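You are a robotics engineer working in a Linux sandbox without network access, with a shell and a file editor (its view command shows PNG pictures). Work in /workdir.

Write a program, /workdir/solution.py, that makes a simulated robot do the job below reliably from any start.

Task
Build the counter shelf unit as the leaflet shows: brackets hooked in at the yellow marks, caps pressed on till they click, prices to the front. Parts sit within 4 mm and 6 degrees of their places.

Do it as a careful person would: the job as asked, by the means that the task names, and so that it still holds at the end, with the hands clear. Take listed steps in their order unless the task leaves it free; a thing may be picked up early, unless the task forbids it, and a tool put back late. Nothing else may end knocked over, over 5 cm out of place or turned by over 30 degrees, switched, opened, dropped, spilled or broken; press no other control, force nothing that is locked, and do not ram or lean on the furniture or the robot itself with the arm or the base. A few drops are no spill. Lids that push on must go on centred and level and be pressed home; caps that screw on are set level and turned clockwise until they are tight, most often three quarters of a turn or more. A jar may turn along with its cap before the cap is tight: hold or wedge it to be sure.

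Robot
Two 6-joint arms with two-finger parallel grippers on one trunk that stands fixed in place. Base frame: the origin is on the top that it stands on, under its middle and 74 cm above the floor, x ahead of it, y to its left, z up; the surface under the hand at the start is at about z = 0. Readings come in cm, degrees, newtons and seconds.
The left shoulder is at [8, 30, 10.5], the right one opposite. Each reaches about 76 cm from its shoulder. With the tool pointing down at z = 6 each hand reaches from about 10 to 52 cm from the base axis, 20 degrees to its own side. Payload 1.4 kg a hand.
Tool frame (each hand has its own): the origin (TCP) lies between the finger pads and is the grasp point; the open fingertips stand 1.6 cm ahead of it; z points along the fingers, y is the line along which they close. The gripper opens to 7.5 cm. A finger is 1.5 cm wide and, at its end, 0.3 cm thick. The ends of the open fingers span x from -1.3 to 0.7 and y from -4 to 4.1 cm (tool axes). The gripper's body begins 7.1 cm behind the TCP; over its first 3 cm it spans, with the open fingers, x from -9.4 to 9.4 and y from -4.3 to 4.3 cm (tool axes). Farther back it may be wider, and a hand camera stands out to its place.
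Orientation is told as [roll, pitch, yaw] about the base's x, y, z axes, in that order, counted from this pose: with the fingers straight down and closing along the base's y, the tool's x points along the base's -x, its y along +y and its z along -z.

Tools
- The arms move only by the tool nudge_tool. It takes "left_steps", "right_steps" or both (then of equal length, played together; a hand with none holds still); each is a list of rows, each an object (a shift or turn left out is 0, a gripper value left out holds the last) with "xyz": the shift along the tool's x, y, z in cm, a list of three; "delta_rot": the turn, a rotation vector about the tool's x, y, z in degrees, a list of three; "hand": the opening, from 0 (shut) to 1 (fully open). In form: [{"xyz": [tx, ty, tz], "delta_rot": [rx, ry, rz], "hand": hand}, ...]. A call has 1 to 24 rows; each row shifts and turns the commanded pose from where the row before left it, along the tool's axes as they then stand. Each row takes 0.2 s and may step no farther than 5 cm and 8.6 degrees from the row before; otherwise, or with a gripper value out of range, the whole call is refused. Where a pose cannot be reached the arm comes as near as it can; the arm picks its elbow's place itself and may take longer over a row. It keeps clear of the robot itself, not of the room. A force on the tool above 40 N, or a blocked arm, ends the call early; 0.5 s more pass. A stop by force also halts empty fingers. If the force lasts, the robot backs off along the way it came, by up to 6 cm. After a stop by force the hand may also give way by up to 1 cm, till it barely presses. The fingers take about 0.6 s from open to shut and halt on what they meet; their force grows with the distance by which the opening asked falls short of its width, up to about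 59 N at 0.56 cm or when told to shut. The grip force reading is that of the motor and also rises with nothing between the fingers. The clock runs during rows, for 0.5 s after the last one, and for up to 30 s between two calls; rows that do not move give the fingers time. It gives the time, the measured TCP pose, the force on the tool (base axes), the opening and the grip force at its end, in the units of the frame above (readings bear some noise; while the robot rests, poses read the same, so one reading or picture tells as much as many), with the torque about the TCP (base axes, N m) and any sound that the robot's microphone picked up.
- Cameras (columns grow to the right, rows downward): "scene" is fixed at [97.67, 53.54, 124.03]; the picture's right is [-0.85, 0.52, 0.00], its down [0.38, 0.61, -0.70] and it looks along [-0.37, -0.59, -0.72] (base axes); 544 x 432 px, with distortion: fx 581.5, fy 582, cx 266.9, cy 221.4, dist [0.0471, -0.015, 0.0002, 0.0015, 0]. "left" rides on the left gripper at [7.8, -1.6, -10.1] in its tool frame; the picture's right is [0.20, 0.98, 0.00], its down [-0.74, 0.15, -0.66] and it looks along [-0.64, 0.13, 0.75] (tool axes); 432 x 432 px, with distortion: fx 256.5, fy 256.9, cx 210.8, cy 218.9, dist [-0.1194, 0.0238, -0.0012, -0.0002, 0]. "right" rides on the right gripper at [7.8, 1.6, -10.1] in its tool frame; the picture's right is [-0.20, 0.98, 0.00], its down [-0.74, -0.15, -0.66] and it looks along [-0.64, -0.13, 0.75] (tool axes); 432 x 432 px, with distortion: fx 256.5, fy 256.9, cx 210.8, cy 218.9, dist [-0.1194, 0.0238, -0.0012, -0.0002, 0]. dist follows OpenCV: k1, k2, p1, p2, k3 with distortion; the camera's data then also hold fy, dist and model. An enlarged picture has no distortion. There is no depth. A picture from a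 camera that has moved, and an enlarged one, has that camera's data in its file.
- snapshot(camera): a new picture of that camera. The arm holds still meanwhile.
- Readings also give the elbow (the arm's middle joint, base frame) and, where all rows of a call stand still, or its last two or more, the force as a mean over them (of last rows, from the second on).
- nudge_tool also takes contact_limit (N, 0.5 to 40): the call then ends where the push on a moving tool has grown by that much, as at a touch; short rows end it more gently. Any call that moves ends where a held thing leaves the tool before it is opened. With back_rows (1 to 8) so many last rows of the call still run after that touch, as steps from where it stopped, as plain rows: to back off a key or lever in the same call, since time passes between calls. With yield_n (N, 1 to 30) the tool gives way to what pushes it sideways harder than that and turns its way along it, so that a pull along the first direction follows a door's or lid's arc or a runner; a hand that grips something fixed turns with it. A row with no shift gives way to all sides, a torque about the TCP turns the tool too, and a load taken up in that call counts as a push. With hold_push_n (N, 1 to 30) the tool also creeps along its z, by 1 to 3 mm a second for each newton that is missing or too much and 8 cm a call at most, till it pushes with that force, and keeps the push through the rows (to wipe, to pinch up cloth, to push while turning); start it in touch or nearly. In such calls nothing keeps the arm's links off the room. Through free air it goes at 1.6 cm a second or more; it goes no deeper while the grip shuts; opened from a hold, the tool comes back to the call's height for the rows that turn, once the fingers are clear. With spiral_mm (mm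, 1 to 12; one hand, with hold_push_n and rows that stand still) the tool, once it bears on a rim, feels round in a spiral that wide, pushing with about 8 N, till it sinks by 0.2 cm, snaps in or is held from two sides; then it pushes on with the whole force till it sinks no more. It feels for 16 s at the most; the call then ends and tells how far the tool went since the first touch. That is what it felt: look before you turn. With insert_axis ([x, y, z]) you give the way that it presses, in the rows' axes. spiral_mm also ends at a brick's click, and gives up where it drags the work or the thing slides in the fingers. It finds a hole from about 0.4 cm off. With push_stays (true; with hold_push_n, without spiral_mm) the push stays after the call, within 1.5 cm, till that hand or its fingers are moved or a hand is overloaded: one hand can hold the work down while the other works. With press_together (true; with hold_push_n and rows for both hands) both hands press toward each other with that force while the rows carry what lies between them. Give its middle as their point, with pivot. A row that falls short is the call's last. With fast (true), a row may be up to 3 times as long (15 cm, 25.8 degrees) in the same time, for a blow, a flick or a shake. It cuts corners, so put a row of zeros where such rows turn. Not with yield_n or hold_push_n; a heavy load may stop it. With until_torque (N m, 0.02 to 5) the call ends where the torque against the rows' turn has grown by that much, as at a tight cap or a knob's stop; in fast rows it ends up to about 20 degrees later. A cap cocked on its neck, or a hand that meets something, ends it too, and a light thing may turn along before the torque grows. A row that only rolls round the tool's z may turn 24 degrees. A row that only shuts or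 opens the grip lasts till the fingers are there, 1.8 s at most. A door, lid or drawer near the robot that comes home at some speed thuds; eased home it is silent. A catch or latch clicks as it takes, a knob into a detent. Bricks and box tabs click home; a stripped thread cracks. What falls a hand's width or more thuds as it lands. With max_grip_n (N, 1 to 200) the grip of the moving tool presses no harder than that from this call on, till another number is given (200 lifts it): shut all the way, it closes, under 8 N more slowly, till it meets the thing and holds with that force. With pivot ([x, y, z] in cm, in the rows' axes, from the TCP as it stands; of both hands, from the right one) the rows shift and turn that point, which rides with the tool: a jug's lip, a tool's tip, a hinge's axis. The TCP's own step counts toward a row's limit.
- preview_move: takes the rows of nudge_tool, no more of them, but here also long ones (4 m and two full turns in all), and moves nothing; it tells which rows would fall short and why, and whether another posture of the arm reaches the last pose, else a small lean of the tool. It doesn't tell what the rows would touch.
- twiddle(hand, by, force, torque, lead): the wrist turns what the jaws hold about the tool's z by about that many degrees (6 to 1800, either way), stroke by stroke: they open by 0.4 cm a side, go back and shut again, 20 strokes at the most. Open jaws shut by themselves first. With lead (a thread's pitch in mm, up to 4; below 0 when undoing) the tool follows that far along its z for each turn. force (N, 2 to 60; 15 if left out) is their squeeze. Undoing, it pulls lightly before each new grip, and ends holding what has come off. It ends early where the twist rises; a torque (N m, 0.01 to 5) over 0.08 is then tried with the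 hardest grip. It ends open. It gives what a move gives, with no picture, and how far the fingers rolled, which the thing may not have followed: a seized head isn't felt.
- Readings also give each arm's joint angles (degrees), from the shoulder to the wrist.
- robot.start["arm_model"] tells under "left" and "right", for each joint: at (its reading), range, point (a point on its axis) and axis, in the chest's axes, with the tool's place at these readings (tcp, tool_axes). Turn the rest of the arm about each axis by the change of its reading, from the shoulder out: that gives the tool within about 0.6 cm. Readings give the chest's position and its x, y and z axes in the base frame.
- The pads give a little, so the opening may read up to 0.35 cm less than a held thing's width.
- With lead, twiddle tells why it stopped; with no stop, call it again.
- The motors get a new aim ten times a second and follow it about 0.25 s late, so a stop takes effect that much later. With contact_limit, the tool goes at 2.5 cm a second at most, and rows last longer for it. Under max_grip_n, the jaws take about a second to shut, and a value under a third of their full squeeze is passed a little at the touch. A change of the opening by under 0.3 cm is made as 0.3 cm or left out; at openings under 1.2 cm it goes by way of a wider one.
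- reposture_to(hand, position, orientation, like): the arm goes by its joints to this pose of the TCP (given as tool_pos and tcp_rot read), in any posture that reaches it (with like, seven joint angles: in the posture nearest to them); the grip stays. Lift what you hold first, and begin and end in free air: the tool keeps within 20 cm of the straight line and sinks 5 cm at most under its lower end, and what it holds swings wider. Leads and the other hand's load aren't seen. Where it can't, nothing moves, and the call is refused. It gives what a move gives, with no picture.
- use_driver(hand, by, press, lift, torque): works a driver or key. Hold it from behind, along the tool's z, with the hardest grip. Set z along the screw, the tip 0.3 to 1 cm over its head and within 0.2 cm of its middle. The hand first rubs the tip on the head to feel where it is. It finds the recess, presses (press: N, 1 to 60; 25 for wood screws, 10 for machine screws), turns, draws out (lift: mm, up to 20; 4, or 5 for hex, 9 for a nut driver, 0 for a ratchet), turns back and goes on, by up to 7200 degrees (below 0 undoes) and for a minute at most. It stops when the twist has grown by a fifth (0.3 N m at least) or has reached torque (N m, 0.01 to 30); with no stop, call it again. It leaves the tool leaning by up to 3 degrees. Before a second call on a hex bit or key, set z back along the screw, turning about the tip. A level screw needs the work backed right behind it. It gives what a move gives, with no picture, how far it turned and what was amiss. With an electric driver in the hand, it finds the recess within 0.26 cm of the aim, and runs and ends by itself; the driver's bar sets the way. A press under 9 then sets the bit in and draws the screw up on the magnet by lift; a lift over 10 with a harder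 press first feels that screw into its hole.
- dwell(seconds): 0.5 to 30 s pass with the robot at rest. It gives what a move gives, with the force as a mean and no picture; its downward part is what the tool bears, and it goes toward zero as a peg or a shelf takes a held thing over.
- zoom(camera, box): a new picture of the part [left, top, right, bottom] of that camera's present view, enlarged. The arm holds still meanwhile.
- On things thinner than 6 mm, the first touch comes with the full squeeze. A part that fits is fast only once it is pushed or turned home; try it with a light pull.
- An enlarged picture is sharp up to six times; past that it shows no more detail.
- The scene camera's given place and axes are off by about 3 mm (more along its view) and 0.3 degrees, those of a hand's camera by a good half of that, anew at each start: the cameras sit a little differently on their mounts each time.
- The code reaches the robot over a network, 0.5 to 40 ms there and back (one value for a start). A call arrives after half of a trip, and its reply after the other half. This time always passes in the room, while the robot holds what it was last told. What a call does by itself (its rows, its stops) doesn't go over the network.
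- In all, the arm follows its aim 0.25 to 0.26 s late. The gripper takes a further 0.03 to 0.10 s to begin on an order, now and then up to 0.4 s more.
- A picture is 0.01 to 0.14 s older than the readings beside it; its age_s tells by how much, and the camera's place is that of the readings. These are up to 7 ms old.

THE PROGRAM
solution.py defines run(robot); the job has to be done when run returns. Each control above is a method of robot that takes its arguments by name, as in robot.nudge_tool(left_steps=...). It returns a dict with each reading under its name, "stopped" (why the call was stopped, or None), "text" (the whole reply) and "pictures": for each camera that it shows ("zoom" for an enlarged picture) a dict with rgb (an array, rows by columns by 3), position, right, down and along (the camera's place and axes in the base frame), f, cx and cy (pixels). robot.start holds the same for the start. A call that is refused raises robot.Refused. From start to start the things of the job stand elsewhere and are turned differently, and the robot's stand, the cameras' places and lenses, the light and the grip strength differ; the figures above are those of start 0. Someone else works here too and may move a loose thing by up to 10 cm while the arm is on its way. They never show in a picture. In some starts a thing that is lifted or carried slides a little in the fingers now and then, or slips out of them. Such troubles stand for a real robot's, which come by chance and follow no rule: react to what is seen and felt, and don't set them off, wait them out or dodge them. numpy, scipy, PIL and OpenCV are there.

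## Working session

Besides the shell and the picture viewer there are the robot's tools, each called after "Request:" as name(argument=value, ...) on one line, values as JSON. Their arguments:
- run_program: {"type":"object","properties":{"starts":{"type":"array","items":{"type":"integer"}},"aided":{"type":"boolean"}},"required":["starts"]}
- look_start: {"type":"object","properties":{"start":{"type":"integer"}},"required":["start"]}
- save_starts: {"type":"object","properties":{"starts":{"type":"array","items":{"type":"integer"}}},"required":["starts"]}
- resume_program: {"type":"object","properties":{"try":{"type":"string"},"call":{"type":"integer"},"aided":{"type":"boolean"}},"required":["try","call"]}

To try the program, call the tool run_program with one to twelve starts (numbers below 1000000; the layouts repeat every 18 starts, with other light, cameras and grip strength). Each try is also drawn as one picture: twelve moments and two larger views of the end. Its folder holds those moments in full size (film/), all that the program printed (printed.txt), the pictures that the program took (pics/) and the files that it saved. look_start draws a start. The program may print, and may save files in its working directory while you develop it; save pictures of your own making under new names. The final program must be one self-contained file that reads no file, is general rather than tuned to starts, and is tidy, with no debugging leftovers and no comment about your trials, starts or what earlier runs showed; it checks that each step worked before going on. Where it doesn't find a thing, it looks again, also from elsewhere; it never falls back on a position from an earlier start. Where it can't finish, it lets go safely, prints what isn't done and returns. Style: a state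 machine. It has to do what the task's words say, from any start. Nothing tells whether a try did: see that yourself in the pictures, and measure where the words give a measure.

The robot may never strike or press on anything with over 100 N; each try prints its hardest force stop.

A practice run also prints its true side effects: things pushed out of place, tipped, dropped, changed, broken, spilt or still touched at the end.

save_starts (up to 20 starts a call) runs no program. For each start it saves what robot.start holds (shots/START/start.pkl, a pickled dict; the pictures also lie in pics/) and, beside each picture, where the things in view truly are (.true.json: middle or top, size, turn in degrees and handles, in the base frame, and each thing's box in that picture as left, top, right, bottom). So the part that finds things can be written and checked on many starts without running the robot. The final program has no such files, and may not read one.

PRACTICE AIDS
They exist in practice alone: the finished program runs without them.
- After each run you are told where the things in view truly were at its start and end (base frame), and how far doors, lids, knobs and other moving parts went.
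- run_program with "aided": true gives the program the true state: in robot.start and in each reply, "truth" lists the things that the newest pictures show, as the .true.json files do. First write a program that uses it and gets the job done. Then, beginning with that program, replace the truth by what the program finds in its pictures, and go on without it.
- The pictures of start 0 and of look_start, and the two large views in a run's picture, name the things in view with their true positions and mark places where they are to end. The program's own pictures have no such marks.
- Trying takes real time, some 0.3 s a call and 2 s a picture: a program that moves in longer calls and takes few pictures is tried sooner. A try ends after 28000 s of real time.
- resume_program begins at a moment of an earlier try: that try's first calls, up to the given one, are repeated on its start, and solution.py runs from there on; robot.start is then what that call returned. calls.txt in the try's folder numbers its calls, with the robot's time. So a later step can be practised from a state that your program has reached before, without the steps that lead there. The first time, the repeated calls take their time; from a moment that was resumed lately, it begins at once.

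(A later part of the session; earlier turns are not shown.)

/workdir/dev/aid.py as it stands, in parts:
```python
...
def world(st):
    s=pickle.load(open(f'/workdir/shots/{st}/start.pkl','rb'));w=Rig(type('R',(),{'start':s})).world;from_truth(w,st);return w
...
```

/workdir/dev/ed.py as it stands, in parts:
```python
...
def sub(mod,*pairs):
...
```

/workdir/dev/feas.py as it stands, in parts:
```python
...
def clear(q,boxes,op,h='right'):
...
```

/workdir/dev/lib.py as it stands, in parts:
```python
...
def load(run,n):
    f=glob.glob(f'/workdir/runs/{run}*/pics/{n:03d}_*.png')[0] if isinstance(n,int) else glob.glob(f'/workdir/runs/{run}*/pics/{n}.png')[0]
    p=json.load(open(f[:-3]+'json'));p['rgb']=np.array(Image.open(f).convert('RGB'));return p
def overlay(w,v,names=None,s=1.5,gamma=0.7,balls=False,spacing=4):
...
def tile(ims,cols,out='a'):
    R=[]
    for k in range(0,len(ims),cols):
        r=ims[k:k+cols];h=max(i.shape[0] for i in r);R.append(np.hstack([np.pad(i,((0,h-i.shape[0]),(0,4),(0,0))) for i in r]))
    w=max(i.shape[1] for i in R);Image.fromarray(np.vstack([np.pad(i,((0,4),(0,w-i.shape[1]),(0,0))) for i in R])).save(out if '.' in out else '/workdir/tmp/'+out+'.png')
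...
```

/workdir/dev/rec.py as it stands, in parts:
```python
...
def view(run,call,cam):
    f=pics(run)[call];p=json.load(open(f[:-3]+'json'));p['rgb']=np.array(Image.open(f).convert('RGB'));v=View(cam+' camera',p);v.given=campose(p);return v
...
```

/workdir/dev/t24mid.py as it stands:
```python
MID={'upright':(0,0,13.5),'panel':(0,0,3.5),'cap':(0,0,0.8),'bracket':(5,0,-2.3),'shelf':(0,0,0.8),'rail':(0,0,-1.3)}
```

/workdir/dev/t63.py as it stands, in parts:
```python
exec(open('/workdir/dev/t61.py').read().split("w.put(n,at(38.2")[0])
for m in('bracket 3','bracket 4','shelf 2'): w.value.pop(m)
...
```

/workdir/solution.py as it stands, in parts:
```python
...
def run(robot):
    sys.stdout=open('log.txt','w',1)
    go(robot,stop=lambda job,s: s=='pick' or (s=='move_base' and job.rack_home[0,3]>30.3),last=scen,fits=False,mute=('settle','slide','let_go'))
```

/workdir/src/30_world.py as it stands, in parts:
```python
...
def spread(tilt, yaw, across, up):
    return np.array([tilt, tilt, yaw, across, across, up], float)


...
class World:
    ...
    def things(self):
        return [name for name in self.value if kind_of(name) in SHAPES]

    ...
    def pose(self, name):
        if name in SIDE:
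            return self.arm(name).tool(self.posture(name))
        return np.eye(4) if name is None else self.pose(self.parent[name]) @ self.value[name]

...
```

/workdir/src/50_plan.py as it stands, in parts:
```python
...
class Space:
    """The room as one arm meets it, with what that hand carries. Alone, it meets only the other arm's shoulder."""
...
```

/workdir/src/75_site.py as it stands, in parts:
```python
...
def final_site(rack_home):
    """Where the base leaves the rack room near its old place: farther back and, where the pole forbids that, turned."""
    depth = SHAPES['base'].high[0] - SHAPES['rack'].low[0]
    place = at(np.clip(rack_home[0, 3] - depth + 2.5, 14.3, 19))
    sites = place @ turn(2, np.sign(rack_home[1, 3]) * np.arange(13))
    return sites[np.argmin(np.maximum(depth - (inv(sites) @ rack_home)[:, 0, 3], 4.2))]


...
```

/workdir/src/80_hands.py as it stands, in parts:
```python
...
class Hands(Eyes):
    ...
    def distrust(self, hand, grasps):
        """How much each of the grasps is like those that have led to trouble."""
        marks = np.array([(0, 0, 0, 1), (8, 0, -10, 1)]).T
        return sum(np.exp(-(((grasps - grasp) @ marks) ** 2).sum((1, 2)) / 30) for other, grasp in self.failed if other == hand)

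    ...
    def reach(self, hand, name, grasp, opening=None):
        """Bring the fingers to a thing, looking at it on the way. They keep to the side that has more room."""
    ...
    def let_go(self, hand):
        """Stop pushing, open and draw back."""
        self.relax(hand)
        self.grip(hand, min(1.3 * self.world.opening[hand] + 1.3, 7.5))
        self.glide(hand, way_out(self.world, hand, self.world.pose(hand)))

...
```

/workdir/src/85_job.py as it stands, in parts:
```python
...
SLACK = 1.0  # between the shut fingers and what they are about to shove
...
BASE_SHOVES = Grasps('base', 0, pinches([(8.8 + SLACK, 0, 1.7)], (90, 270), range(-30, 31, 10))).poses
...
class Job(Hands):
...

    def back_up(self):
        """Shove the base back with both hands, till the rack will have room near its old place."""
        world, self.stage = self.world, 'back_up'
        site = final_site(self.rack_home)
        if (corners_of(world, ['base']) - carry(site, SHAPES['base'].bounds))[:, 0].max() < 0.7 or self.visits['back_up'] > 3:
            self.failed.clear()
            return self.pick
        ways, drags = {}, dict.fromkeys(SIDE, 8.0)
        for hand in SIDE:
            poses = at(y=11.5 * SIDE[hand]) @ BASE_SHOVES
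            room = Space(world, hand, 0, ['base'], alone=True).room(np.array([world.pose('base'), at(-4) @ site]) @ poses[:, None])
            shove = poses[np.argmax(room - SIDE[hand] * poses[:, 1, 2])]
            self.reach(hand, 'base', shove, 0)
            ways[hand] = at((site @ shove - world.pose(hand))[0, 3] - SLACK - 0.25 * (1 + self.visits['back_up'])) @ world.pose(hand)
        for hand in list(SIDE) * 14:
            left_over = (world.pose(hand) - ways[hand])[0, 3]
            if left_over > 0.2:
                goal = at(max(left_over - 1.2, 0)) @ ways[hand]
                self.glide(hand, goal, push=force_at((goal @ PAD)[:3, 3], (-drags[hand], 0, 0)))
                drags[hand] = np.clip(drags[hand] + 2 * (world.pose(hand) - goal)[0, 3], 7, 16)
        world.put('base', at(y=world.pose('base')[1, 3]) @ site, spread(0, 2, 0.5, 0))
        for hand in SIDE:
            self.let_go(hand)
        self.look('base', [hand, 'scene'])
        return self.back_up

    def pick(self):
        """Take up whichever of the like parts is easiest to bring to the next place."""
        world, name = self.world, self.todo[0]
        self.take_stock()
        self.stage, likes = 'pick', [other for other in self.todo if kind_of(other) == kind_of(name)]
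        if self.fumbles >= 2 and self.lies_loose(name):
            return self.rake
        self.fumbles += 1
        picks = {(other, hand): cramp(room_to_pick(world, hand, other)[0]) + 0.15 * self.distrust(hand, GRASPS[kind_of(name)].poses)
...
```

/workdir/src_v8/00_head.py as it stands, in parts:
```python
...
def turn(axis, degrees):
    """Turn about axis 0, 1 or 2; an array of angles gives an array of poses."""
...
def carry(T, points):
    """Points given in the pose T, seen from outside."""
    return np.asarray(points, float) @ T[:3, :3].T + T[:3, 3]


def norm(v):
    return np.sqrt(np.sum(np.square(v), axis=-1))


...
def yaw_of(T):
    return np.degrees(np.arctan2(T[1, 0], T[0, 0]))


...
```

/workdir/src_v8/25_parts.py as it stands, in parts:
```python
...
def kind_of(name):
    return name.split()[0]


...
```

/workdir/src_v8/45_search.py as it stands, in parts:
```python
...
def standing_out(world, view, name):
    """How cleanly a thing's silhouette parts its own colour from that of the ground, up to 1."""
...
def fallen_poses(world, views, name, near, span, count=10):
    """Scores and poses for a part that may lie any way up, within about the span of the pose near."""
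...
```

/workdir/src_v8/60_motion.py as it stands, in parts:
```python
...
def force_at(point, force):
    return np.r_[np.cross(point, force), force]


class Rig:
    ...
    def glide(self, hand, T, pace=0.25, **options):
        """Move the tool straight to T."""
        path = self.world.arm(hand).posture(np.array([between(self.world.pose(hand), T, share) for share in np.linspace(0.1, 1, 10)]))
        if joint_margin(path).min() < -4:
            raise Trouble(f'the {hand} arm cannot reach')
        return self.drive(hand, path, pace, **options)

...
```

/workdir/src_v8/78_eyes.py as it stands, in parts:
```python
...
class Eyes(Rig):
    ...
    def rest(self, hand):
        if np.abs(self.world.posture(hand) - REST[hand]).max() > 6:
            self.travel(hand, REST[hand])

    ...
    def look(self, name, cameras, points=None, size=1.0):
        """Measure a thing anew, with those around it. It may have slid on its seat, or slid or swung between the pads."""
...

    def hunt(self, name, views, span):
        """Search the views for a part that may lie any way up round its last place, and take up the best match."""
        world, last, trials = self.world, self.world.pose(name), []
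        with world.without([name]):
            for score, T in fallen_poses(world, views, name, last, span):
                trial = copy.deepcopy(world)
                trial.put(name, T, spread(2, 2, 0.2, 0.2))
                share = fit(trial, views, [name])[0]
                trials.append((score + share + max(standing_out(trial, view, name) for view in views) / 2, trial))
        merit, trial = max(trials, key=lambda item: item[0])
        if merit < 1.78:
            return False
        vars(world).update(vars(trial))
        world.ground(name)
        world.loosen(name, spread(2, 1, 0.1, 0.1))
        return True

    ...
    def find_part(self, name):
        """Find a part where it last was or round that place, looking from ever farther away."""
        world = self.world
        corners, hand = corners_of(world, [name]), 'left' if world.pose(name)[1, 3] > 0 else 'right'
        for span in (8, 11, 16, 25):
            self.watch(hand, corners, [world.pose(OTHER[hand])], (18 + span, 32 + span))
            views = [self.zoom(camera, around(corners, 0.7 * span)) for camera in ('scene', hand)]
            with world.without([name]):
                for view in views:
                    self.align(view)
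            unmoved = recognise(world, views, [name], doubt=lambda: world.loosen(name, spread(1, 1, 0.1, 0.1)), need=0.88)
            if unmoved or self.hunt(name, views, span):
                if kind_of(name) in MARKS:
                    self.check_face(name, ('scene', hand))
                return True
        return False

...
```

```bash
cd /workdir && grep -l "h\*\|/h" dev/t*.py | tail -5; cat $(grep -l "/h" dev/t*.py | sort -V | tail -1); ls runs/076*/h*.pkl; cat lr lg | head -20; sed -n 60,200p src/40_vision.py
```

```text
dev/t43.py
dev/t55.py
dev/t64.py
import sys
from rec import *
F=sorted(glob.glob('/workdir/runs/*/h[0-9]*.pkl'));F=[f for f in F if not('187' in f and int(f[-8:-4])>530) and not ('190' in f and int(f[-8:-4])>480)]
for f in [f for f in F]:
    d=pickle.load(open(f,'rb'));run=f.split('/')[-2];w,name=d['w'],d['name'];V=[view(run,d['n']-len(d['cams'])+1+k,c) for k,c in enumerate(d['cams'])]
    if 'rail' not in name: continue
    T=[t['centre'] for t in d['truth'] if KIND.get(t['name'])==kind_of(name) and 'centre' in t]
    T=[t for t in T if all(norm(carry(w.pose(n),MID[kind_of(n)])-t)>1.3 for n in w.things() if kind_of(n)==kind_of(name) and n!=name)] or [(0,0,-99)]
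    last=w.pose(name);w.value.pop(name);R=[]
    for sc,P in fallen_poses(w,V,name,last,d['span']):
        t=copy.deepcopy(w);t.put(name,P,spread(2,2,.2,.2));sh=fit(t,V,[name])[0]
        so=max(standing_out(t,v,name) for v in V);R.append((sc+sh+so/2,sc,sh,so,min(norm(carry(t.pose(name),MID[kind_of(name)])-c) for c in T)))
    R.sort(reverse=True);g=lambda L:' '.join('%.2f'%x for x in L[0]) if L else '-'
    print(run[-3:],d['n'],name,d['span'],'off %.0f'%norm(carry(last,MID[kind_of(name)])-T[0]),'| true',g([r for r in R if r[4]<.8]),'| false',g([r for r in R if r[4]>2.5]),flush=True)
runs/076_start1087/h0140.pkl
runs/076_start1087/h0144.pkl
runs/076_start1087/h0204.pkl
runs/076_start1087/h0227.pkl
runs/076_start1087/h0231.pkl
runs/076_start1087/h0235.pkl
runs/076_start1087/h0247.pkl
runs/076_start1087/h0251.pkl
runs/076_start1087/h0255.pkl
runs/076_start1087/h0259.pkl
runs/076_start1093/h0119.pkl
runs/076_start1093/h0156.pkl
runs/076_start1093/h0179.pkl
runs/076_start1093/h0205.pkl
runs/076_start1093/h0209.pkl
runs/076_start1093/h0214.pkl
runs/076_start1093/h0218.pkl
runs/076_start1094/h0117.pkl
runs/076_start1094/h0121.pkl
runs/076_start1094/h0126.pkl
runs/076_start1094/h0130.pkl
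runs/076_start1095/h0123.pkl
runs/076_start1095/h0127.pkl
runs/076_start1095/h0131.pkl
runs/076_start1095/h0135.pkl
#!/bin/bash
# usage: lr run from to [width]
./lg $1 | awk -v a=$2 -v b=$3 '/^== /{n=$2} n>=a && n<b' | tr -d "[]'" | sed 's/  */ /g' | cut -c1-${4:-140}
#!/bin/bash
# usage: lg [run]  prints the log
d=$(ls -d /workdir/runs/${1}* | tail -1); echo $d; cut -c1-220 $d/log.txt
            k = np.flatnonzero(shape.facing(carry(inv(T), eye)))
            pixels = view.pixels(carry(back @ T, shape.points[k]))
            run = view.pixels(carry(back @ T, shape.points[k] + Shape.STEP * shape.tangents[k])) - pixels
            stride = 2 ** np.round(np.log2(spacing / (norm(run) + 1e-3))).clip(0, 8)
            long_enough = (shape.inset[k] * norm(run) / Shape.STEP > 2) | name.startswith('cap')
            keep = view.shows(pixels) & (shape.rank[k] % stride == 0) & long_enough
            k = k[keep]
            rows.append(np.c_[carry(T, shape.points[k]), carry(T, shape.points[k] + 0.02 * shape.outward[k]), pixels[keep],
                              unit(run[keep])[:, ::-1] * (1, -1), np.full(len(k), number), shape.edge[k]])
            self.twists.append(twists - camera_twists)
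        rows = np.concatenate(rows)
        rows = rows[~world.hidden(eye, rows[:, 3:6])]
        self.points, self.pixels, self.normals = rows[:, :3], rows[:, 6:8], rows[:, 8:10]
        self.owner, self.edge = rows[:, 10].astype(int), rows[:, 11].astype(int)
        self.pull = np.stack([((view.pixels(carry(back, self.points + 0.01 * e)) - self.pixels) * self.normals).sum(1) / 0.01
                              for e in np.eye(3)], 1)
        moments = np.c_[np.cross(self.points, self.pull), self.pull]
        self.slopes = np.concatenate([moments[self.owner == n] @ twists for n, twists in enumerate(self.twists)])
        _, which, counts = np.unique(self.owner * 10000 + self.edge, return_inverse=True, return_counts=True)
        self.blur = np.hypot(1.0, 0.025 * norm(self.pull))
        self.variance = 0.3 ** 2 + (0.2 ** 2 + (0.015 * norm(self.pull)) ** 2) * np.maximum(counts[which] / 2, 1)
        self.say = np.zeros(len(rows))  # the few points on a long thing's ends count nearly as much as those on its sides
        for number in set(self.owner):
            normals = self.normals[self.owner == number]
            self.say[self.owner == number] = (normals @ inv(normals.T @ normals + (12 + 0.05 * len(normals)) * np.eye(2)) * normals).sum(1)


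def fit(world, views, names, others=()):
    """Fit the edges of some things, and of others round them, to the views. Give both groups' shares of edges met."""
    before = dict(world.value)
    values, vectors = np.linalg.eigh(world.cov)
    root = vectors * np.sqrt(values.clip(0))
    state = np.zeros(len(root))
    for stage in range(3):
        outlines = [(view, Outline(world, view, [*names, *others], 6 if stage else 10)) for view in views]
        outlines = [(view, o) for view, o in outlines if len(o.points)]
        if sum(len(o.points) for _, o in outlines) < 8:
            return np.zeros(2)
        slopes, blur, variance, say, owner = (np.concatenate([getattr(o, key) for _, o in outlines])
                                              for key in ('slopes', 'blur', 'variance', 'say', 'owner'))
        say = say[:, None] * np.c_[owner < len(names), owner >= len(names)]
        say /= say.sum(0) + 0.02
        slopes = slopes @ root
        values, basis = np.linalg.eigh(slopes.T @ (slopes / variance[:, None]))
        basis = basis[:, values >= min(0.01, values.max())]
        slopes = slopes @ basis
        doubt = np.percentile(norm(slopes), 80)
        reach = int(np.clip(3 * doubt + 3, 5, (90, 10, 5)[stage]))
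        places, weights = map(np.concatenate, zip(*[view.steps_across(o.pixels, o.normals, reach) for view, o in outlines]))
        origin = basis.T @ state
        count = (32, 4, 1)[stage]
        steps = RNG.normal(size=(count, len(origin))) * (np.arange(count) > 3)[:, None]
        widths = reach / 3 * 0.5 ** (np.arange(count) % 4)
        for shrink in (1, 1, 0.7, 0.5, 0.35, 0.25, 0.15, 0.1, 0, 0, 0):
            width = np.maximum(widths[:, None] * shrink, blur)
            misses = places - (steps @ slopes.T)[..., None]
            nearness = weights * np.exp(-0.5 * (misses / width[..., None]) ** 2)
            match = nearness.max(2)
            aims = places[np.arange(len(places)), nearness.argmax(2)]
            trust = match / (match + 0.25) / (variance * width / blur)
            info = (slopes.T * trust[:, None]) @ slopes + np.eye(len(origin))
            steps = np.linalg.solve(info, ((trust * aims) @ slopes - origin)[..., None])[..., 0]
        best = np.argmax(match @ say.sum(1) * min(len(places), 200) - 0.5 * ((steps + origin) ** 2).sum(1))
        state = state + basis @ steps[best]
        world.value = dict(before)
        world.shift(root @ state)
    gain = root @ basis
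    world.cov = world.cov - gain @ (np.eye(len(origin)) - np.linalg.inv(info[best])) @ gain.T
    return (match[best] > 0.15) @ say


def is_missing(world, view, names, least=0.55):
    """Whether a view lacks the edges that some things should show in it."""
    outline = Outline(world, view, names, 3)
    if len(outline.points) <= 10:
        return False
    places, weights = view.steps_across(outline.pixels, outline.normals, 3)
    return ((weights * (np.abs(places) < 1.2)).max(1) > 0.15).mean() < least


def recognise(world, views, names, others=(), doubt=lambda: None, guesses=((),), need=0.7):
    """Fit under one guess after the other, till the edges are met. A later guess must do clearly better to be taken."""
    before, best, record = (world.value, world.cov), None, 0.0
    for guess in guesses:
        world.value, world.cov = dict(before[0]), before[1].copy()
        doubt(*guess)
        own, rest = fit(world, views, names, others)
        if own >= need and own + rest > record + 0.07:
            best, record = (world.value, world.cov), own + rest
            if own > 0.88 and not 0 < rest < 0.8:
                break
    world.value, world.cov = best or before
    return best is not None
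```

```bash
cd /workdir && cat dev/rec.py | head -30; cat > dev/t70.py <<'EOF'
import sys
from rec import *
F=sorted(glob.glob('/workdir/runs/076*/h[0-9]*.pkl'))[int(sys.argv[1])::2];ims=[]
for f in F:
    d=pickle.load(open(f,'rb'));run=f.split('/')[-2];w,name=d['w'],d['name'];V=[view(run,d['n']-len(d['cams'])+1+k,c) for k,c in enumerate(d['cams'])]
    if '1087' in f and d['n']>240: continue
    T=[t['centre'] for t in d['truth'] if KIND.get(t['name'])==kind_of(name) and 'centre' in t]
    T=[t for t in T if all(norm(carry(w.pose(n),MID[kind_of(n)])-t)>1.3 for n in w.things() if kind_of(n)==kind_of(name) and n!=name)] or [(0,0,-99)]
    last=w.pose(name);w.value.pop(name);R=[];W=[]
    for sc,P in fallen_poses(w,V,name,last,d['span']):
        t=copy.deepcopy(w);t.put(name,P,spread(2,2,.2,.2));sh=fit(t,V,[name])[0]
        so=max(standing_out(t,v,name) for v in V);R.append((sc+sh+so/2,sc,sh,so,min(norm(carry(t.pose(name),MID[kind_of(name)])-c) for c in T)));W.append(t)
    t=W[np.argmax([r[0] for r in R])]
    if d['span']<=11: ims+=[overlay(t,v,[name],.6) for v in V]
    R.sort(reverse=True);g=lambda L:' '.join('%.2f'%x for x in L[0]) if L else '-'
    print(run[-4:],d['n'],name,d['span'],'off %.0f'%norm(carry(last,MID[kind_of(name)])-T[0]),'| true',g([r for r in R if r[4]<.8]),'| false',g([r for r in R if r[4]>2.5]),flush=True)
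tile(ims,6,'/workdir/tmp/h%s.jpg'%sys.argv[1])
EOF
time (python dev/t70.py 0 > tmp/a.txt & python dev/t70.py 1 > tmp/b.txt; wait); cat tmp/a.txt tmp/b.txt | sort
```

```text
from t22 import *
from t24mid import MID
MID['base']=(0,0,2.55)
_P={}
def pics(run):
    if run not in _P:
        calls=[int(l.split()[0]) for l in open(f'/workdir/runs/{run}/calls.txt') if l.split()[-1] in('zoom','snapshot')]
        fs=sorted((f for f in glob.glob(f'/workdir/runs/{run}/pics/*.png') if '/000_' not in f),key=lambda f:int(f.split('/')[-1].split('_')[0]))
        assert len(calls)==len(fs),(len(calls),len(fs));_P[run]=dict(zip(calls,fs))
    return _P[run]
def view(run,call,cam):
    f=pics(run)[call];p=json.load(open(f[:-3]+'json'));p['rgb']=np.array(Image.open(f).convert('RGB'));v=View(cam+' camera',p);v.given=campose(p);return v
def looks(run):
    for f in sorted(glob.glob(f'/workdir/runs/{run}/l[0-9]*.pkl')):
        d=pickle.load(open(f,'rb'));d['w'].cov=d['w'].cov.astype(float);upgrade(d['w']);yield d
def to_truth(w,truth):
    for root in [n for n in kit(w) if w.parent[n] is None]:
        A,B,Y=[],[],[]
        for n in [root]+w.riders(root):
            T=[t for t in truth if KIND.get(t['name'])==kind_of(n)]
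            if T:
                p=carry(w.pose(n),MID[kind_of(n)]);t=min(T,key=lambda t:norm(t['centre']-p))
                if norm(t['centre']-p)<1.7: A.append(p[0]+1j*p[1]);B.append(t['centre'][0]+1j*t['centre'][1]);Y.append((t['yaw']-yaw_of(w.pose(n))+45)%90-45)
        if not A: w.value.pop(root) if not w.riders(root) else None;continue
        A,B=np.array(A),np.array(B);a=np.angle(((B-B.mean())*(A-A.mean()).conj()).sum()+30*np.exp(1j*np.radians(Y[0])))
        w.value[root]=at(B.mean().real,B.mean().imag)@turn(2,np.degrees(a))@at(-A.mean().real,-A.mean().imag)@w.value[root]
1087 140 bracket 1 8 off 2 | true 1.81 0.57 0.95 0.59 0.30 | false 1.45 0.43 0.74 0.57 8.72
1087 144 bracket 1 11 off 2 | true 2.13 0.70 0.98 0.90 0.28 | false 1.49 0.50 0.80 0.36 2.58
1087 204 bracket 1 8 off 0 | true 1.95 0.68 0.96 0.63 0.23 | false 1.65 0.56 0.78 0.63 2.54
1087 227 bracket 1 8 off 2 | true - | false 1.76 0.62 0.83 0.61 4.30
1087 231 bracket 1 11 off 2 | true 1.73 0.60 0.92 0.42 0.19 | false 1.42 0.56 0.74 0.23 3.54
1087 235 bracket 1 16 off 2 | true 1.56 0.45 0.94 0.34 0.40 | false 1.62 0.50 0.88 0.48 25.77
1093 119 bracket 1 8 off 2 | true 2.02 0.65 0.98 0.78 0.06 | false 1.53 0.50 0.82 0.40 2.76
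1093 156 bracket 1 8 off 2 | true 1.94 0.67 0.96 0.63 0.09 | false 1.33 0.51 0.68 0.28 15.08
1093 179 bracket 1 8 off 3 | true 1.90 0.65 0.94 0.61 0.10 | false 1.54 0.55 0.61 0.77 3.69
1093 205 bracket 1 8 off 3 | true 1.75 0.52 0.96 0.55 0.12 | false 1.70 0.53 0.73 0.90 9.55
1093 209 bracket 1 11 off 3 | true - | false 1.44 0.54 0.63 0.54 3.06
1093 214 bracket 1 16 off 3 | true - | false 1.43 0.50 0.69 0.49 14.73
1093 218 bracket 1 25 off 3 | true - | false 1.48 0.43 0.88 0.33 30.26
1094 117 bracket 1 8 off 1 | true - | false 1.33 0.53 0.54 0.51 16.62
1094 121 bracket 1 11 off 1 | true - | false 1.27 0.41 0.64 0.44 12.52
1094 126 bracket 1 16 off 1 | true - | false 1.34 0.39 0.66 0.57 12.74
1094 130 bracket 1 25 off 1 | true - | false 1.68 0.55 0.92 0.42 21.91
1095 123 bracket 1 8 off 2 | true 1.71 0.69 0.89 0.26 0.21 | false 1.40 0.51 0.69 0.40 4.04
1095 127 bracket 1 11 off 2 | true 1.67 0.64 0.88 0.29 0.23 | false 1.44 0.57 0.69 0.34 3.37
1095 131 bracket 1 16 off 2 | true 1.76 0.62 0.93 0.43 0.20 | false 1.59 0.57 0.87 0.30 18.31
1095 135 bracket 1 25 off 2 | true 1.81 0.51 0.90 0.79 0.19 | false 1.46 0.50 0.78 0.35 25.04
real	5m43.300s
user	9m33.927s
sys	1m11.457s
```

View /workdir/tmp/h1.jpg

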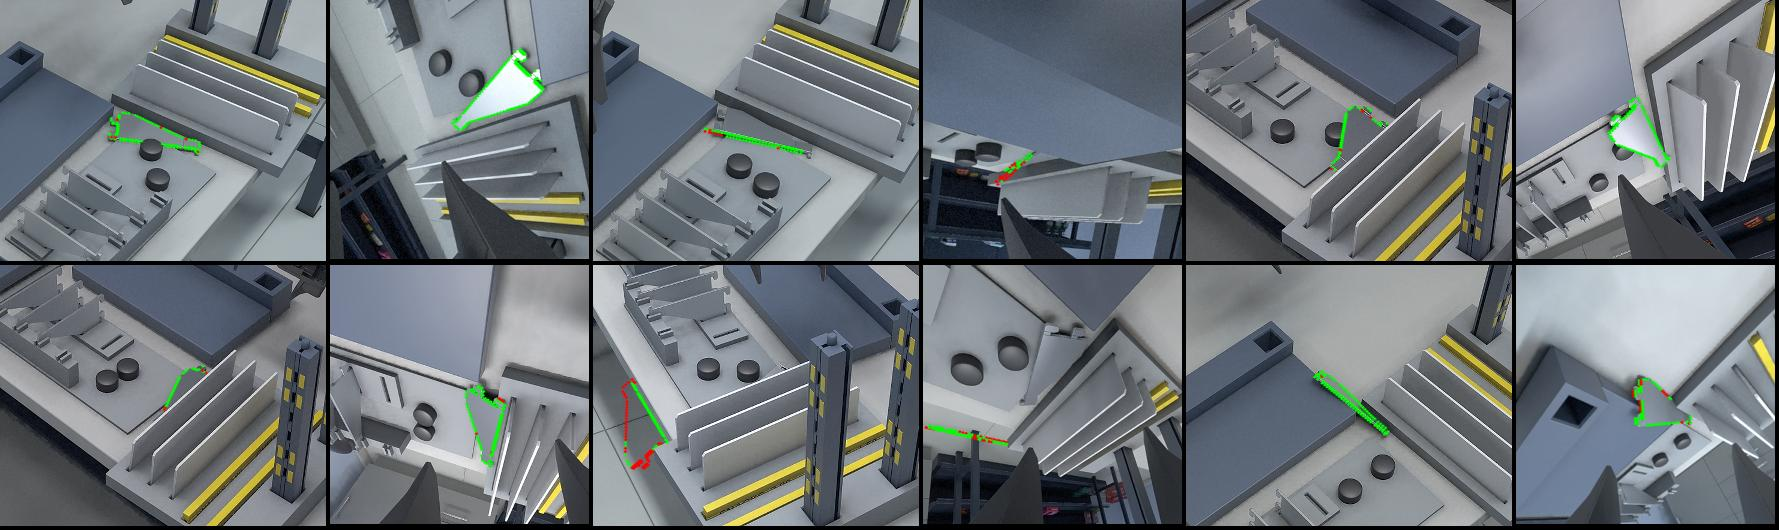

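```bash
cd /workdir && grep -n "'pole'" src/25_parts.py; cat > /tmp/e.py <<'EOF'
import sys
sys.path.insert(0,'/workdir/dev')
from ed import sub
sub('78', "def hunt(self, name, views, span):", "def hunt(self, name, views, span, least):")
sub('78', "if merit < 1.78:", "if merit < least:")
sub('78', '''looking from ever farther away."""''', '''looking from ever farther away, and then again less strictly."""''')
sub('78', "for span in (8, 11, 16, 25):", "for least, span in itertools.product((1.78, 1.65), (8, 11, 16, 25)):")
sub('78', "self.hunt(name, views, span):", "self.hunt(name, views, span, least):")
sub('75', """    place = at(np.clip(rack_home[0, 3] - depth + 2.5, 14.3, 19))
    sites = place @ turn(2, np.sign(rack_home[1, 3]) * np.arange(13))
""", """    ahead = np.clip(rack_home[0, 3] - depth + 2.5, 14.3, 19)
    sites = np.array([at(ahead / np.cos(np.radians(yaw))) @ turn(2, yaw) for yaw in np.sign(rack_home[1, 3]) * np.arange(13)])
""")
s=open('src/85_job.py').read()
a=s.index("    def back_up(self):");b=s.index("    def pick(self):")
s=s[:a]+'''    def back_up(self):
        """Shove the base back by its ends, the lagging one first, till the rack will have room near its old place."""
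        world, self.stage = self.world, 'back_up'
        site = final_site(self.rack_home)
        offset = inv(site) @ world.pose('base')
        lags = {hand: carry(offset, (0, 11.5 * SIDE[hand], 0))[0] for hand in SIDE}
        if max(lags.values()) < 0.6 or self.visits['back_up'] > 4:
            self.failed.clear()
            return self.pick
        ends, drags = {}, {hand: 8.0 for hand in SIDE if lags[hand] > -0.3}
        for hand in drags:
            poses = at(y=11.5 * SIDE[hand]) @ BASE_SHOVES
            room = Space(world, hand, 0, ['base'], alone=True).room(np.array([world.pose('base'), at(-4) @ site]) @ poses[:, None])
            shove = poses[np.argmax(room - SIDE[hand] * poses[:, 1, 2] - self.distrust(hand, poses))]
            self.reach(hand, 'base', shove, 0)
            ends[hand] = at((shove - inv(site) @ world.pose(hand))[0, 3] - SLACK - 0.5) @ world.pose(hand)
        for _ in range(14 * len(drags)):
            left_over, hand = max(((world.pose(hand) - end)[0, 3], hand) for hand, end in ends.items())
            if left_over < 0.35:
                break
            goal = at(max(left_over - 1.2, 0)) @ ends[hand]
            self.glide(hand, goal, push=force_at((goal @ PAD)[:3, 3], (-drags[hand], 0, 0)))
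            drags[hand] = np.clip(drags[hand] + 2 * (world.pose(hand) - goal)[0, 3], 7, 16)
        world.put('base', site @ at(y=offset[1, 3]), spread(0, 2 + abs(yaw_of(offset)) / 4, 0.5, 0))
        for hand in drags:
            self.let_go(hand)
        self.look('base', [hand, 'scene'])
        return self.back_up

'''+s[b:]
open('src/85_job.py','w').write(s)
EOF
python /tmp/e.py; ./build; cat >> dev/drops.py <<'EOF'
def scen2(job):
    S=final_site(job.rack_home);B=job.world.pose('base');print('Base',xyy(B),'site',xyy(S),'back',-inv(B)[0,3]-8.8,'rack off',21.3-(inv(B)@job.rack_home)[0,3])
    for h in SIDE: job.rest(h)
EOF
./sol "stop=lambda job,s: s=='pick',last=scen2,fits=False,mute=('settle','slide','let_go')" "from drops import *"
```

```text
63:    'pole': Shape([box((-30, x), (-y, y), (0, z)) for x, y, z in ((5.5, 5.5, 5), (3.5, 4, 12), (1, 3, 18), (-1, 3, 90))]),
2246 solution.py
```

Request:
run_program(starts=[1088,1070,1052,1085,1089], aided=true)

```text
start 1088: the program ran to its end; ended at 321 s after 210 calls; force stops 0; side effects: none; picture: runs/077_start1088/film.png
truly, at the start (base frame, cm): shelf unit base middle [22.8, -36.5, 2.6], turned 90.0 degrees; slotted upright middle [31.5, -2.4, 13.9], turned 89.0 degrees; slotted upright middle [21.5, -2.1, 13.9], turned 89.0 degrees; back panel middle [29.1, -19.4, 3.9], turned 179.0 degrees; back panel middle [29.1, -16.1, 3.9], turned 179.0 degrees; back panel middle [29.2, -12.8, 3.9], turned 179.0 degrees; shelf bracket middle [40.9, -48.2, 3.5], turned 90.0 degrees; shelf bracket middle [40.9, -44.0, 3.5], turned 90.0 degrees; small shelf middle [31.3, -71.7, 2.3], turned 180.0 degrees; shelf bracket middle [40.9, -39.8, 3.5], turned 90.0 degrees; shelf bracket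 middle [40.9, -35.6, 3.5], turned 90.0 degrees; small shelf middle [31.4, -59.3, 2.3], turned 180.0 degrees; price rail middle [29.4, -6.3, 1.7], turned 179.0 degrees; post cap middle [34.4, -31.1, 1.3], turned -73.0 degrees; post cap middle [38.9, -25.5, 1.3], turned 90.0 degrees; yellow t-shirt middle [29.2, 35.6, 3.2], its own corners (two of the hem, then the upper outer ends) [[37.1, 36.0, 0.1], [29.9, 35.2, 0.1], [24.3, 45.4, 0.1], [34.7, 27.9, 0.1]], the middle of its top edge [20.8, 37.9, 0.5], 20% lying open
truly, at the end (base frame, cm): shelf unit base middle [15.1, 0.2, 2.6], turned 78.0 degrees; slotted upright middle [45.8, -1.3, 13.9], turned 95.0 degrees; slotted upright middle [35.8, -2.2, 13.9], turned 95.0 degrees; back panel middle [45.3, -18.5, 3.9], turned -175.0 degrees; back panel middle [45.0, -15.2, 3.9], turned -175.0 degrees; back panel middle [44.7, -11.9, 3.9], turned -175.0 degrees; shelf bracket middle [40.9, -48.2, 3.5], turned 90.0 degrees; shelf bracket middle [40.9, -44.0, 3.5], turned 90.0 degrees; small shelf middle [31.3, -71.7, 2.3], turned 180.0 degrees; price rail middle [44.4, -8.7, 1.7], turned -175.0 degrees; shelf bracket middle [40.9, -39.8, 3.5], turned 90.0 degrees; shelf bracket middle [40.9, -35.6, 3.5], turned 90.0 degrees; small shelf middle [31.4, -59.3, 2.3], turned 180.0 degrees; price rail middle [44.1, -5.5, 1.7], turned -175.0 degrees; post cap middle [34.4, -31.1, 1.3], turned -73.0 degrees; post cap middle [38.9, -25.5, 1.3], turned 90.0 degrees

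start 1070: the program ran to its end; ended at 500 s after 346 calls; force stops 0; side effects: none; picture: runs/077_start1070/film.png
truly, at the start (base frame, cm): shelf unit base middle [22.8, -36.5, 2.6], turned 90.0 degrees; slotted upright middle [31.5, -2.4, 13.9], turned 89.0 degrees; slotted upright middle [21.5, -2.1, 13.9], turned 89.0 degrees; back panel middle [29.1, -19.4, 3.9], turned 179.0 degrees; back panel middle [29.1, -16.1, 3.9], turned 179.0 degrees; back panel middle [29.2, -12.8, 3.9], turned 179.0 degrees; shelf bracket middle [40.9, -48.2, 3.5], turned 90.0 degrees; shelf bracket middle [40.9, -44.0, 3.5], turned 90.0 degrees; small shelf middle [31.3, -71.7, 2.3], turned 180.0 degrees; price rail middle [29.3, -9.5, 1.7], turned 179.0 degrees; shelf bracket middle [40.9, -39.8, 3.5], turned 90.0 degrees; shelf bracket middle [40.9, -35.6, 3.5], turned 90.0 degrees; small shelf middle [31.4, -59.3, 2.3], turned 180.0 degrees; price rail middle [29.4, -6.3, 1.7], turned 179.0 degrees; post cap middle [34.4, -31.1, 1.3], turned -73.0 degrees; post cap middle [38.9, -25.5, 1.3], turned 90.0 degrees
truly, at the end (base frame, cm): shelf unit base middle [14.6, 0.0, 2.6], turned 79.0 degrees; slotted upright middle [46.1, -1.6, 13.9], turned 95.0 degrees; slotted upright middle [36.1, -2.4, 13.9], turned 95.0 degrees; back panel middle [45.4, -18.8, 3.9], turned -176.0 degrees; back panel middle [45.1, -15.5, 3.9], turned -176.0 degrees; back panel middle [44.9, -12.2, 3.9], turned -176.0 degrees; shelf bracket middle [40.9, -48.2, 3.5], turned 90.0 degrees; shelf bracket middle [40.9, -44.0, 3.5], turned 90.0 degrees; small shelf middle [31.3, -71.7, 2.3], turned 180.0 degrees; price rail middle [44.6, -8.9, 1.7], turned -176.0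 degrees; shelf bracket middle [40.9, -39.8, 3.5], turned 90.0 degrees; shelf bracket middle [40.9, -35.6, 3.5], turned 90.0 degrees; small shelf middle [31.4, -59.3, 2.3], turned 180.0 degrees; price rail middle [44.4, -5.7, 1.7], turned -176.0 degrees; post cap middle [34.4, -31.1, 1.3], turned -73.0 degrees; post cap middle [38.9, -25.5, 1.3], turned 90.0 degrees

start 1052: the program ran to its end; ended at 336 s after 223 calls; force stops 0; side effects: none; picture: runs/077_start1052/film.png
truly, at the start (base frame, cm): shelf unit base middle [22.8, -36.5, 2.6], turned 90.0 degrees; slotted upright middle [31.5, -2.4, 13.9], turned 89.0 degrees; slotted upright middle [21.5, -2.1, 13.9], turned 89.0 degrees; back panel middle [29.1, -19.4, 3.9], turned 179.0 degrees; back panel middle [29.1, -16.1, 3.9], turned 179.0 degrees; back panel middle [29.2, -12.8, 3.9], turned 179.0 degrees; shelf bracket middle [40.9, -48.2, 3.5], turned 90.0 degrees; shelf bracket middle [40.9, -44.0, 3.5], turned 90.0 degrees; small shelf middle [31.3, -71.7, 2.3], turned 180.0 degrees; shelf bracket middle [40.9, -39.8, 3.5], turned 90.0 degrees; shelf bracket middle [40.9, -35.6, 3.5], turned 90.0 degrees; small shelf middle [31.4, -59.3, 2.3], turned 180.0 degrees; price rail middle [29.4, -6.3, 1.7], turned 179.0 degrees; post cap middle [34.4, -31.1, 1.3], turned -73.0 degrees; post cap middle [38.9, -25.5, 1.3], turned 90.0 degrees; yellow t-shirt middle [29.2, 35.6, 3.2], its own corners (two of the hem, then the upper outer ends) [[37.1, 36.0, 0.1], [29.9, 35.2, 0.1], [24.3, 45.4, 0.1], [34.7, 27.9, 0.1]], the middle of its top edge [20.8, 37.9, 0.5], 20% lying open
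truly, at the end (base frame, cm): shelf unit base middle [14.8, 0.0, 2.6], turned 76.0 degrees; slotted upright middle [46.1, -1.6, 13.9], turned 92.0 degrees; slotted upright middle [36.1, -2.0, 13.9], turned 92.0 degrees; back panel middle [44.7, -18.8, 3.9], turned -178.0 degrees; back panel middle [44.6, -15.5, 3.9], turned -178.0 degrees; back panel middle [44.5, -12.2, 3.9], turned -178.0 degrees; shelf bracket middle [40.9, -48.2, 3.5], turned 90.0 degrees; shelf bracket middle [40.9, -44.0, 3.5], turned 90.0 degrees; small shelf middle [31.3, -71.7, 2.3], turned 180.0 degrees; price rail middle [44.4, -8.9, 1.7], turned -178.0 degrees; shelf bracket middle [40.9, -39.8, 3.5], turned 90.0 degrees; shelf bracket middle [40.9, -35.6, 3.5], turned 90.0 degrees; small shelf middle [31.4, -59.3, 2.3], turned 180.0 degrees; price rail middle [44.2, -5.7, 1.7], turned -178.0 degrees; post cap middle [34.4, -31.1, 1.3], turned -73.0 degrees; post cap middle [38.9, -25.5, 1.3], turned 90.0 degrees

start 1085: the program ran to its end; ended at 462 s after 318 calls; force stops 0; side effects: none; picture: runs/077_start1085/film.png
truly, at the start (base frame, cm): shelf unit base middle [22.8, -41.5, 2.6], turned 90.0 degrees; slotted upright middle [32.9, -6.6, 13.9], turned 90.0 degrees; slotted upright middle [22.9, -6.5, 13.9], turned 90.0 degrees; back panel middle [30.8, -23.6, 3.9], turned 180.0 degrees; back panel middle [30.8, -20.3, 3.9], turned 180.0 degrees; back panel middle [30.8, -17.0, 3.9], turned 180.0 degrees; shelf bracket middle [41.2, -52.7, 3.5], turned 87.0 degrees; shelf bracket middle [41.4, -48.6, 3.5], turned 87.0 degrees; small shelf middle [31.5, -76.7, 2.3], turned 180.0 degrees; price rail middle [30.8, -13.7, 1.7], turned 180.0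 degrees; shelf bracket middle [41.6, -44.4, 3.5], turned 87.0 degrees; shelf bracket middle [41.9, -40.2, 3.5], turned 87.0 degrees; small shelf middle [31.5, -64.3, 2.3], turned -180.0 degrees; price rail middle [30.8, -10.5, 1.7], turned 180.0 degrees; post cap middle [44.8, -35.7, 1.3], turned -141.0 degrees; post cap middle [40.4, -30.0, 1.3], turned 87.0 degrees
truly, at the end (base frame, cm): shelf unit base middle [14.4, -0.6, 2.6], turned 89.0 degrees; slotted upright middle [49.4, -5.5, 13.9], turned 95.0 degrees; slotted upright middle [39.5, -6.4, 13.9], turned 95.0 degrees; back panel middle [48.9, -22.7, 3.9], turned -175.0 degrees; back panel middle [48.6, -19.4, 3.9], turned -175.0 degrees; back panel middle [48.3, -16.1, 3.9], turned -175.0 degrees; shelf bracket middle [41.2, -52.7, 3.5], turned 87.0 degrees; shelf bracket middle [41.4, -48.6, 3.5], turned 87.0 degrees; small shelf middle [31.5, -76.7, 2.3], turned 180.0 degrees; price rail middle [48.1, -12.9, 1.7], turned -175.0 degrees; shelf bracket middle [41.6, -44.4, 3.5], turned 87.0 degrees; shelf bracket middle [41.9, -40.2, 3.5], turned 87.0 degrees; small shelf middle [31.5, -64.3, 2.3], turned -180.0 degrees; price rail middle [47.8, -9.7, 1.7], turned -175.0 degrees; post cap middle [44.8, -35.7, 1.3], turned -141.0 degrees; post cap middle [40.4, -30.0, 1.3], turned 87.0 degrees

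start 1089: the program ran to its end; ended at 350 s after 243 calls; force stops 0; side effects: none; picture: runs/077_start1089/film.png
truly, at the start (base frame, cm): shelf unit base middle [27.8, -21.5, 2.6], turned 90.0 degrees; slotted upright middle [38.5, 13.2, 13.9], turned 90.0 degrees; slotted upright middle [28.5, 13.2, 13.9], turned 90.0 degrees; back panel middle [36.5, -3.9, 3.9], turned 180.0 degrees; back panel middle [36.5, -0.6, 3.9], turned 180.0 degrees; back panel middle [36.5, 2.7, 3.9], turned 180.0 degrees; shelf bracket middle [45.9, -33.2, 3.5], turned 90.0 degrees; shelf bracket middle [45.9, -29.0, 3.5], turned 90.0 degrees; small shelf middle [36.5, -56.7, 2.3], turned 180.0 degrees; price rail middle [36.5, 6.0, 1.7], turned -180.0 degrees; shelf bracket middle [45.9, -24.8, 3.5], turned 90.0 degrees; shelf bracket middle [45.9, -20.6, 3.5], turned 90.0 degrees; small shelf middle [36.5, -44.3, 2.3], turned -180.0 degrees; price rail middle [36.5, 9.2, 1.7], turned -180.0 degrees; post cap middle [41.4, -15.5, 1.3], turned -101.0 degrees; post cap middle [43.9, -10.5, 1.3], turned 90.0 degrees
truly, at the end (base frame, cm): shelf unit base middle [18.1, -0.9, 2.6], turned 90.0 degrees; slotted upright middle [48.3, 13.5, 13.9], turned 92.0 degrees; slotted upright middle [38.2, 13.1, 13.9], turned 92.0 degrees; back panel middle [46.9, -3.7, 3.9], turned -178.0 degrees; back panel middle [46.8, -0.4, 3.9], turned -178.0 degrees; back panel middle [46.7, 2.9, 3.9], turned -178.0 degrees; shelf bracket middle [45.9, -33.2, 3.5], turned 90.0 degrees; shelf bracket middle [45.9, -29.0, 3.5], turned 90.0 degrees; small shelf middle [36.5, -56.7, 2.3], turned 180.0 degrees; price rail middle [46.5, 6.2, 1.7], turned -178.0 degrees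; shelf bracket middle [45.9, -24.8, 3.5], turned 90.0 degrees; shelf bracket middle [45.9, -20.6, 3.5], turned 90.0 degrees; small shelf middle [36.5, -44.3, 2.3], turned -180.0 degrees; price rail middle [46.4, 9.4, 1.7], turned -178.0 degrees; post cap middle [41.4, -15.5, 1.3], turned -101.0 degrees; post cap middle [43.9, -10.5, 1.3], turned 90.0 degrees
```

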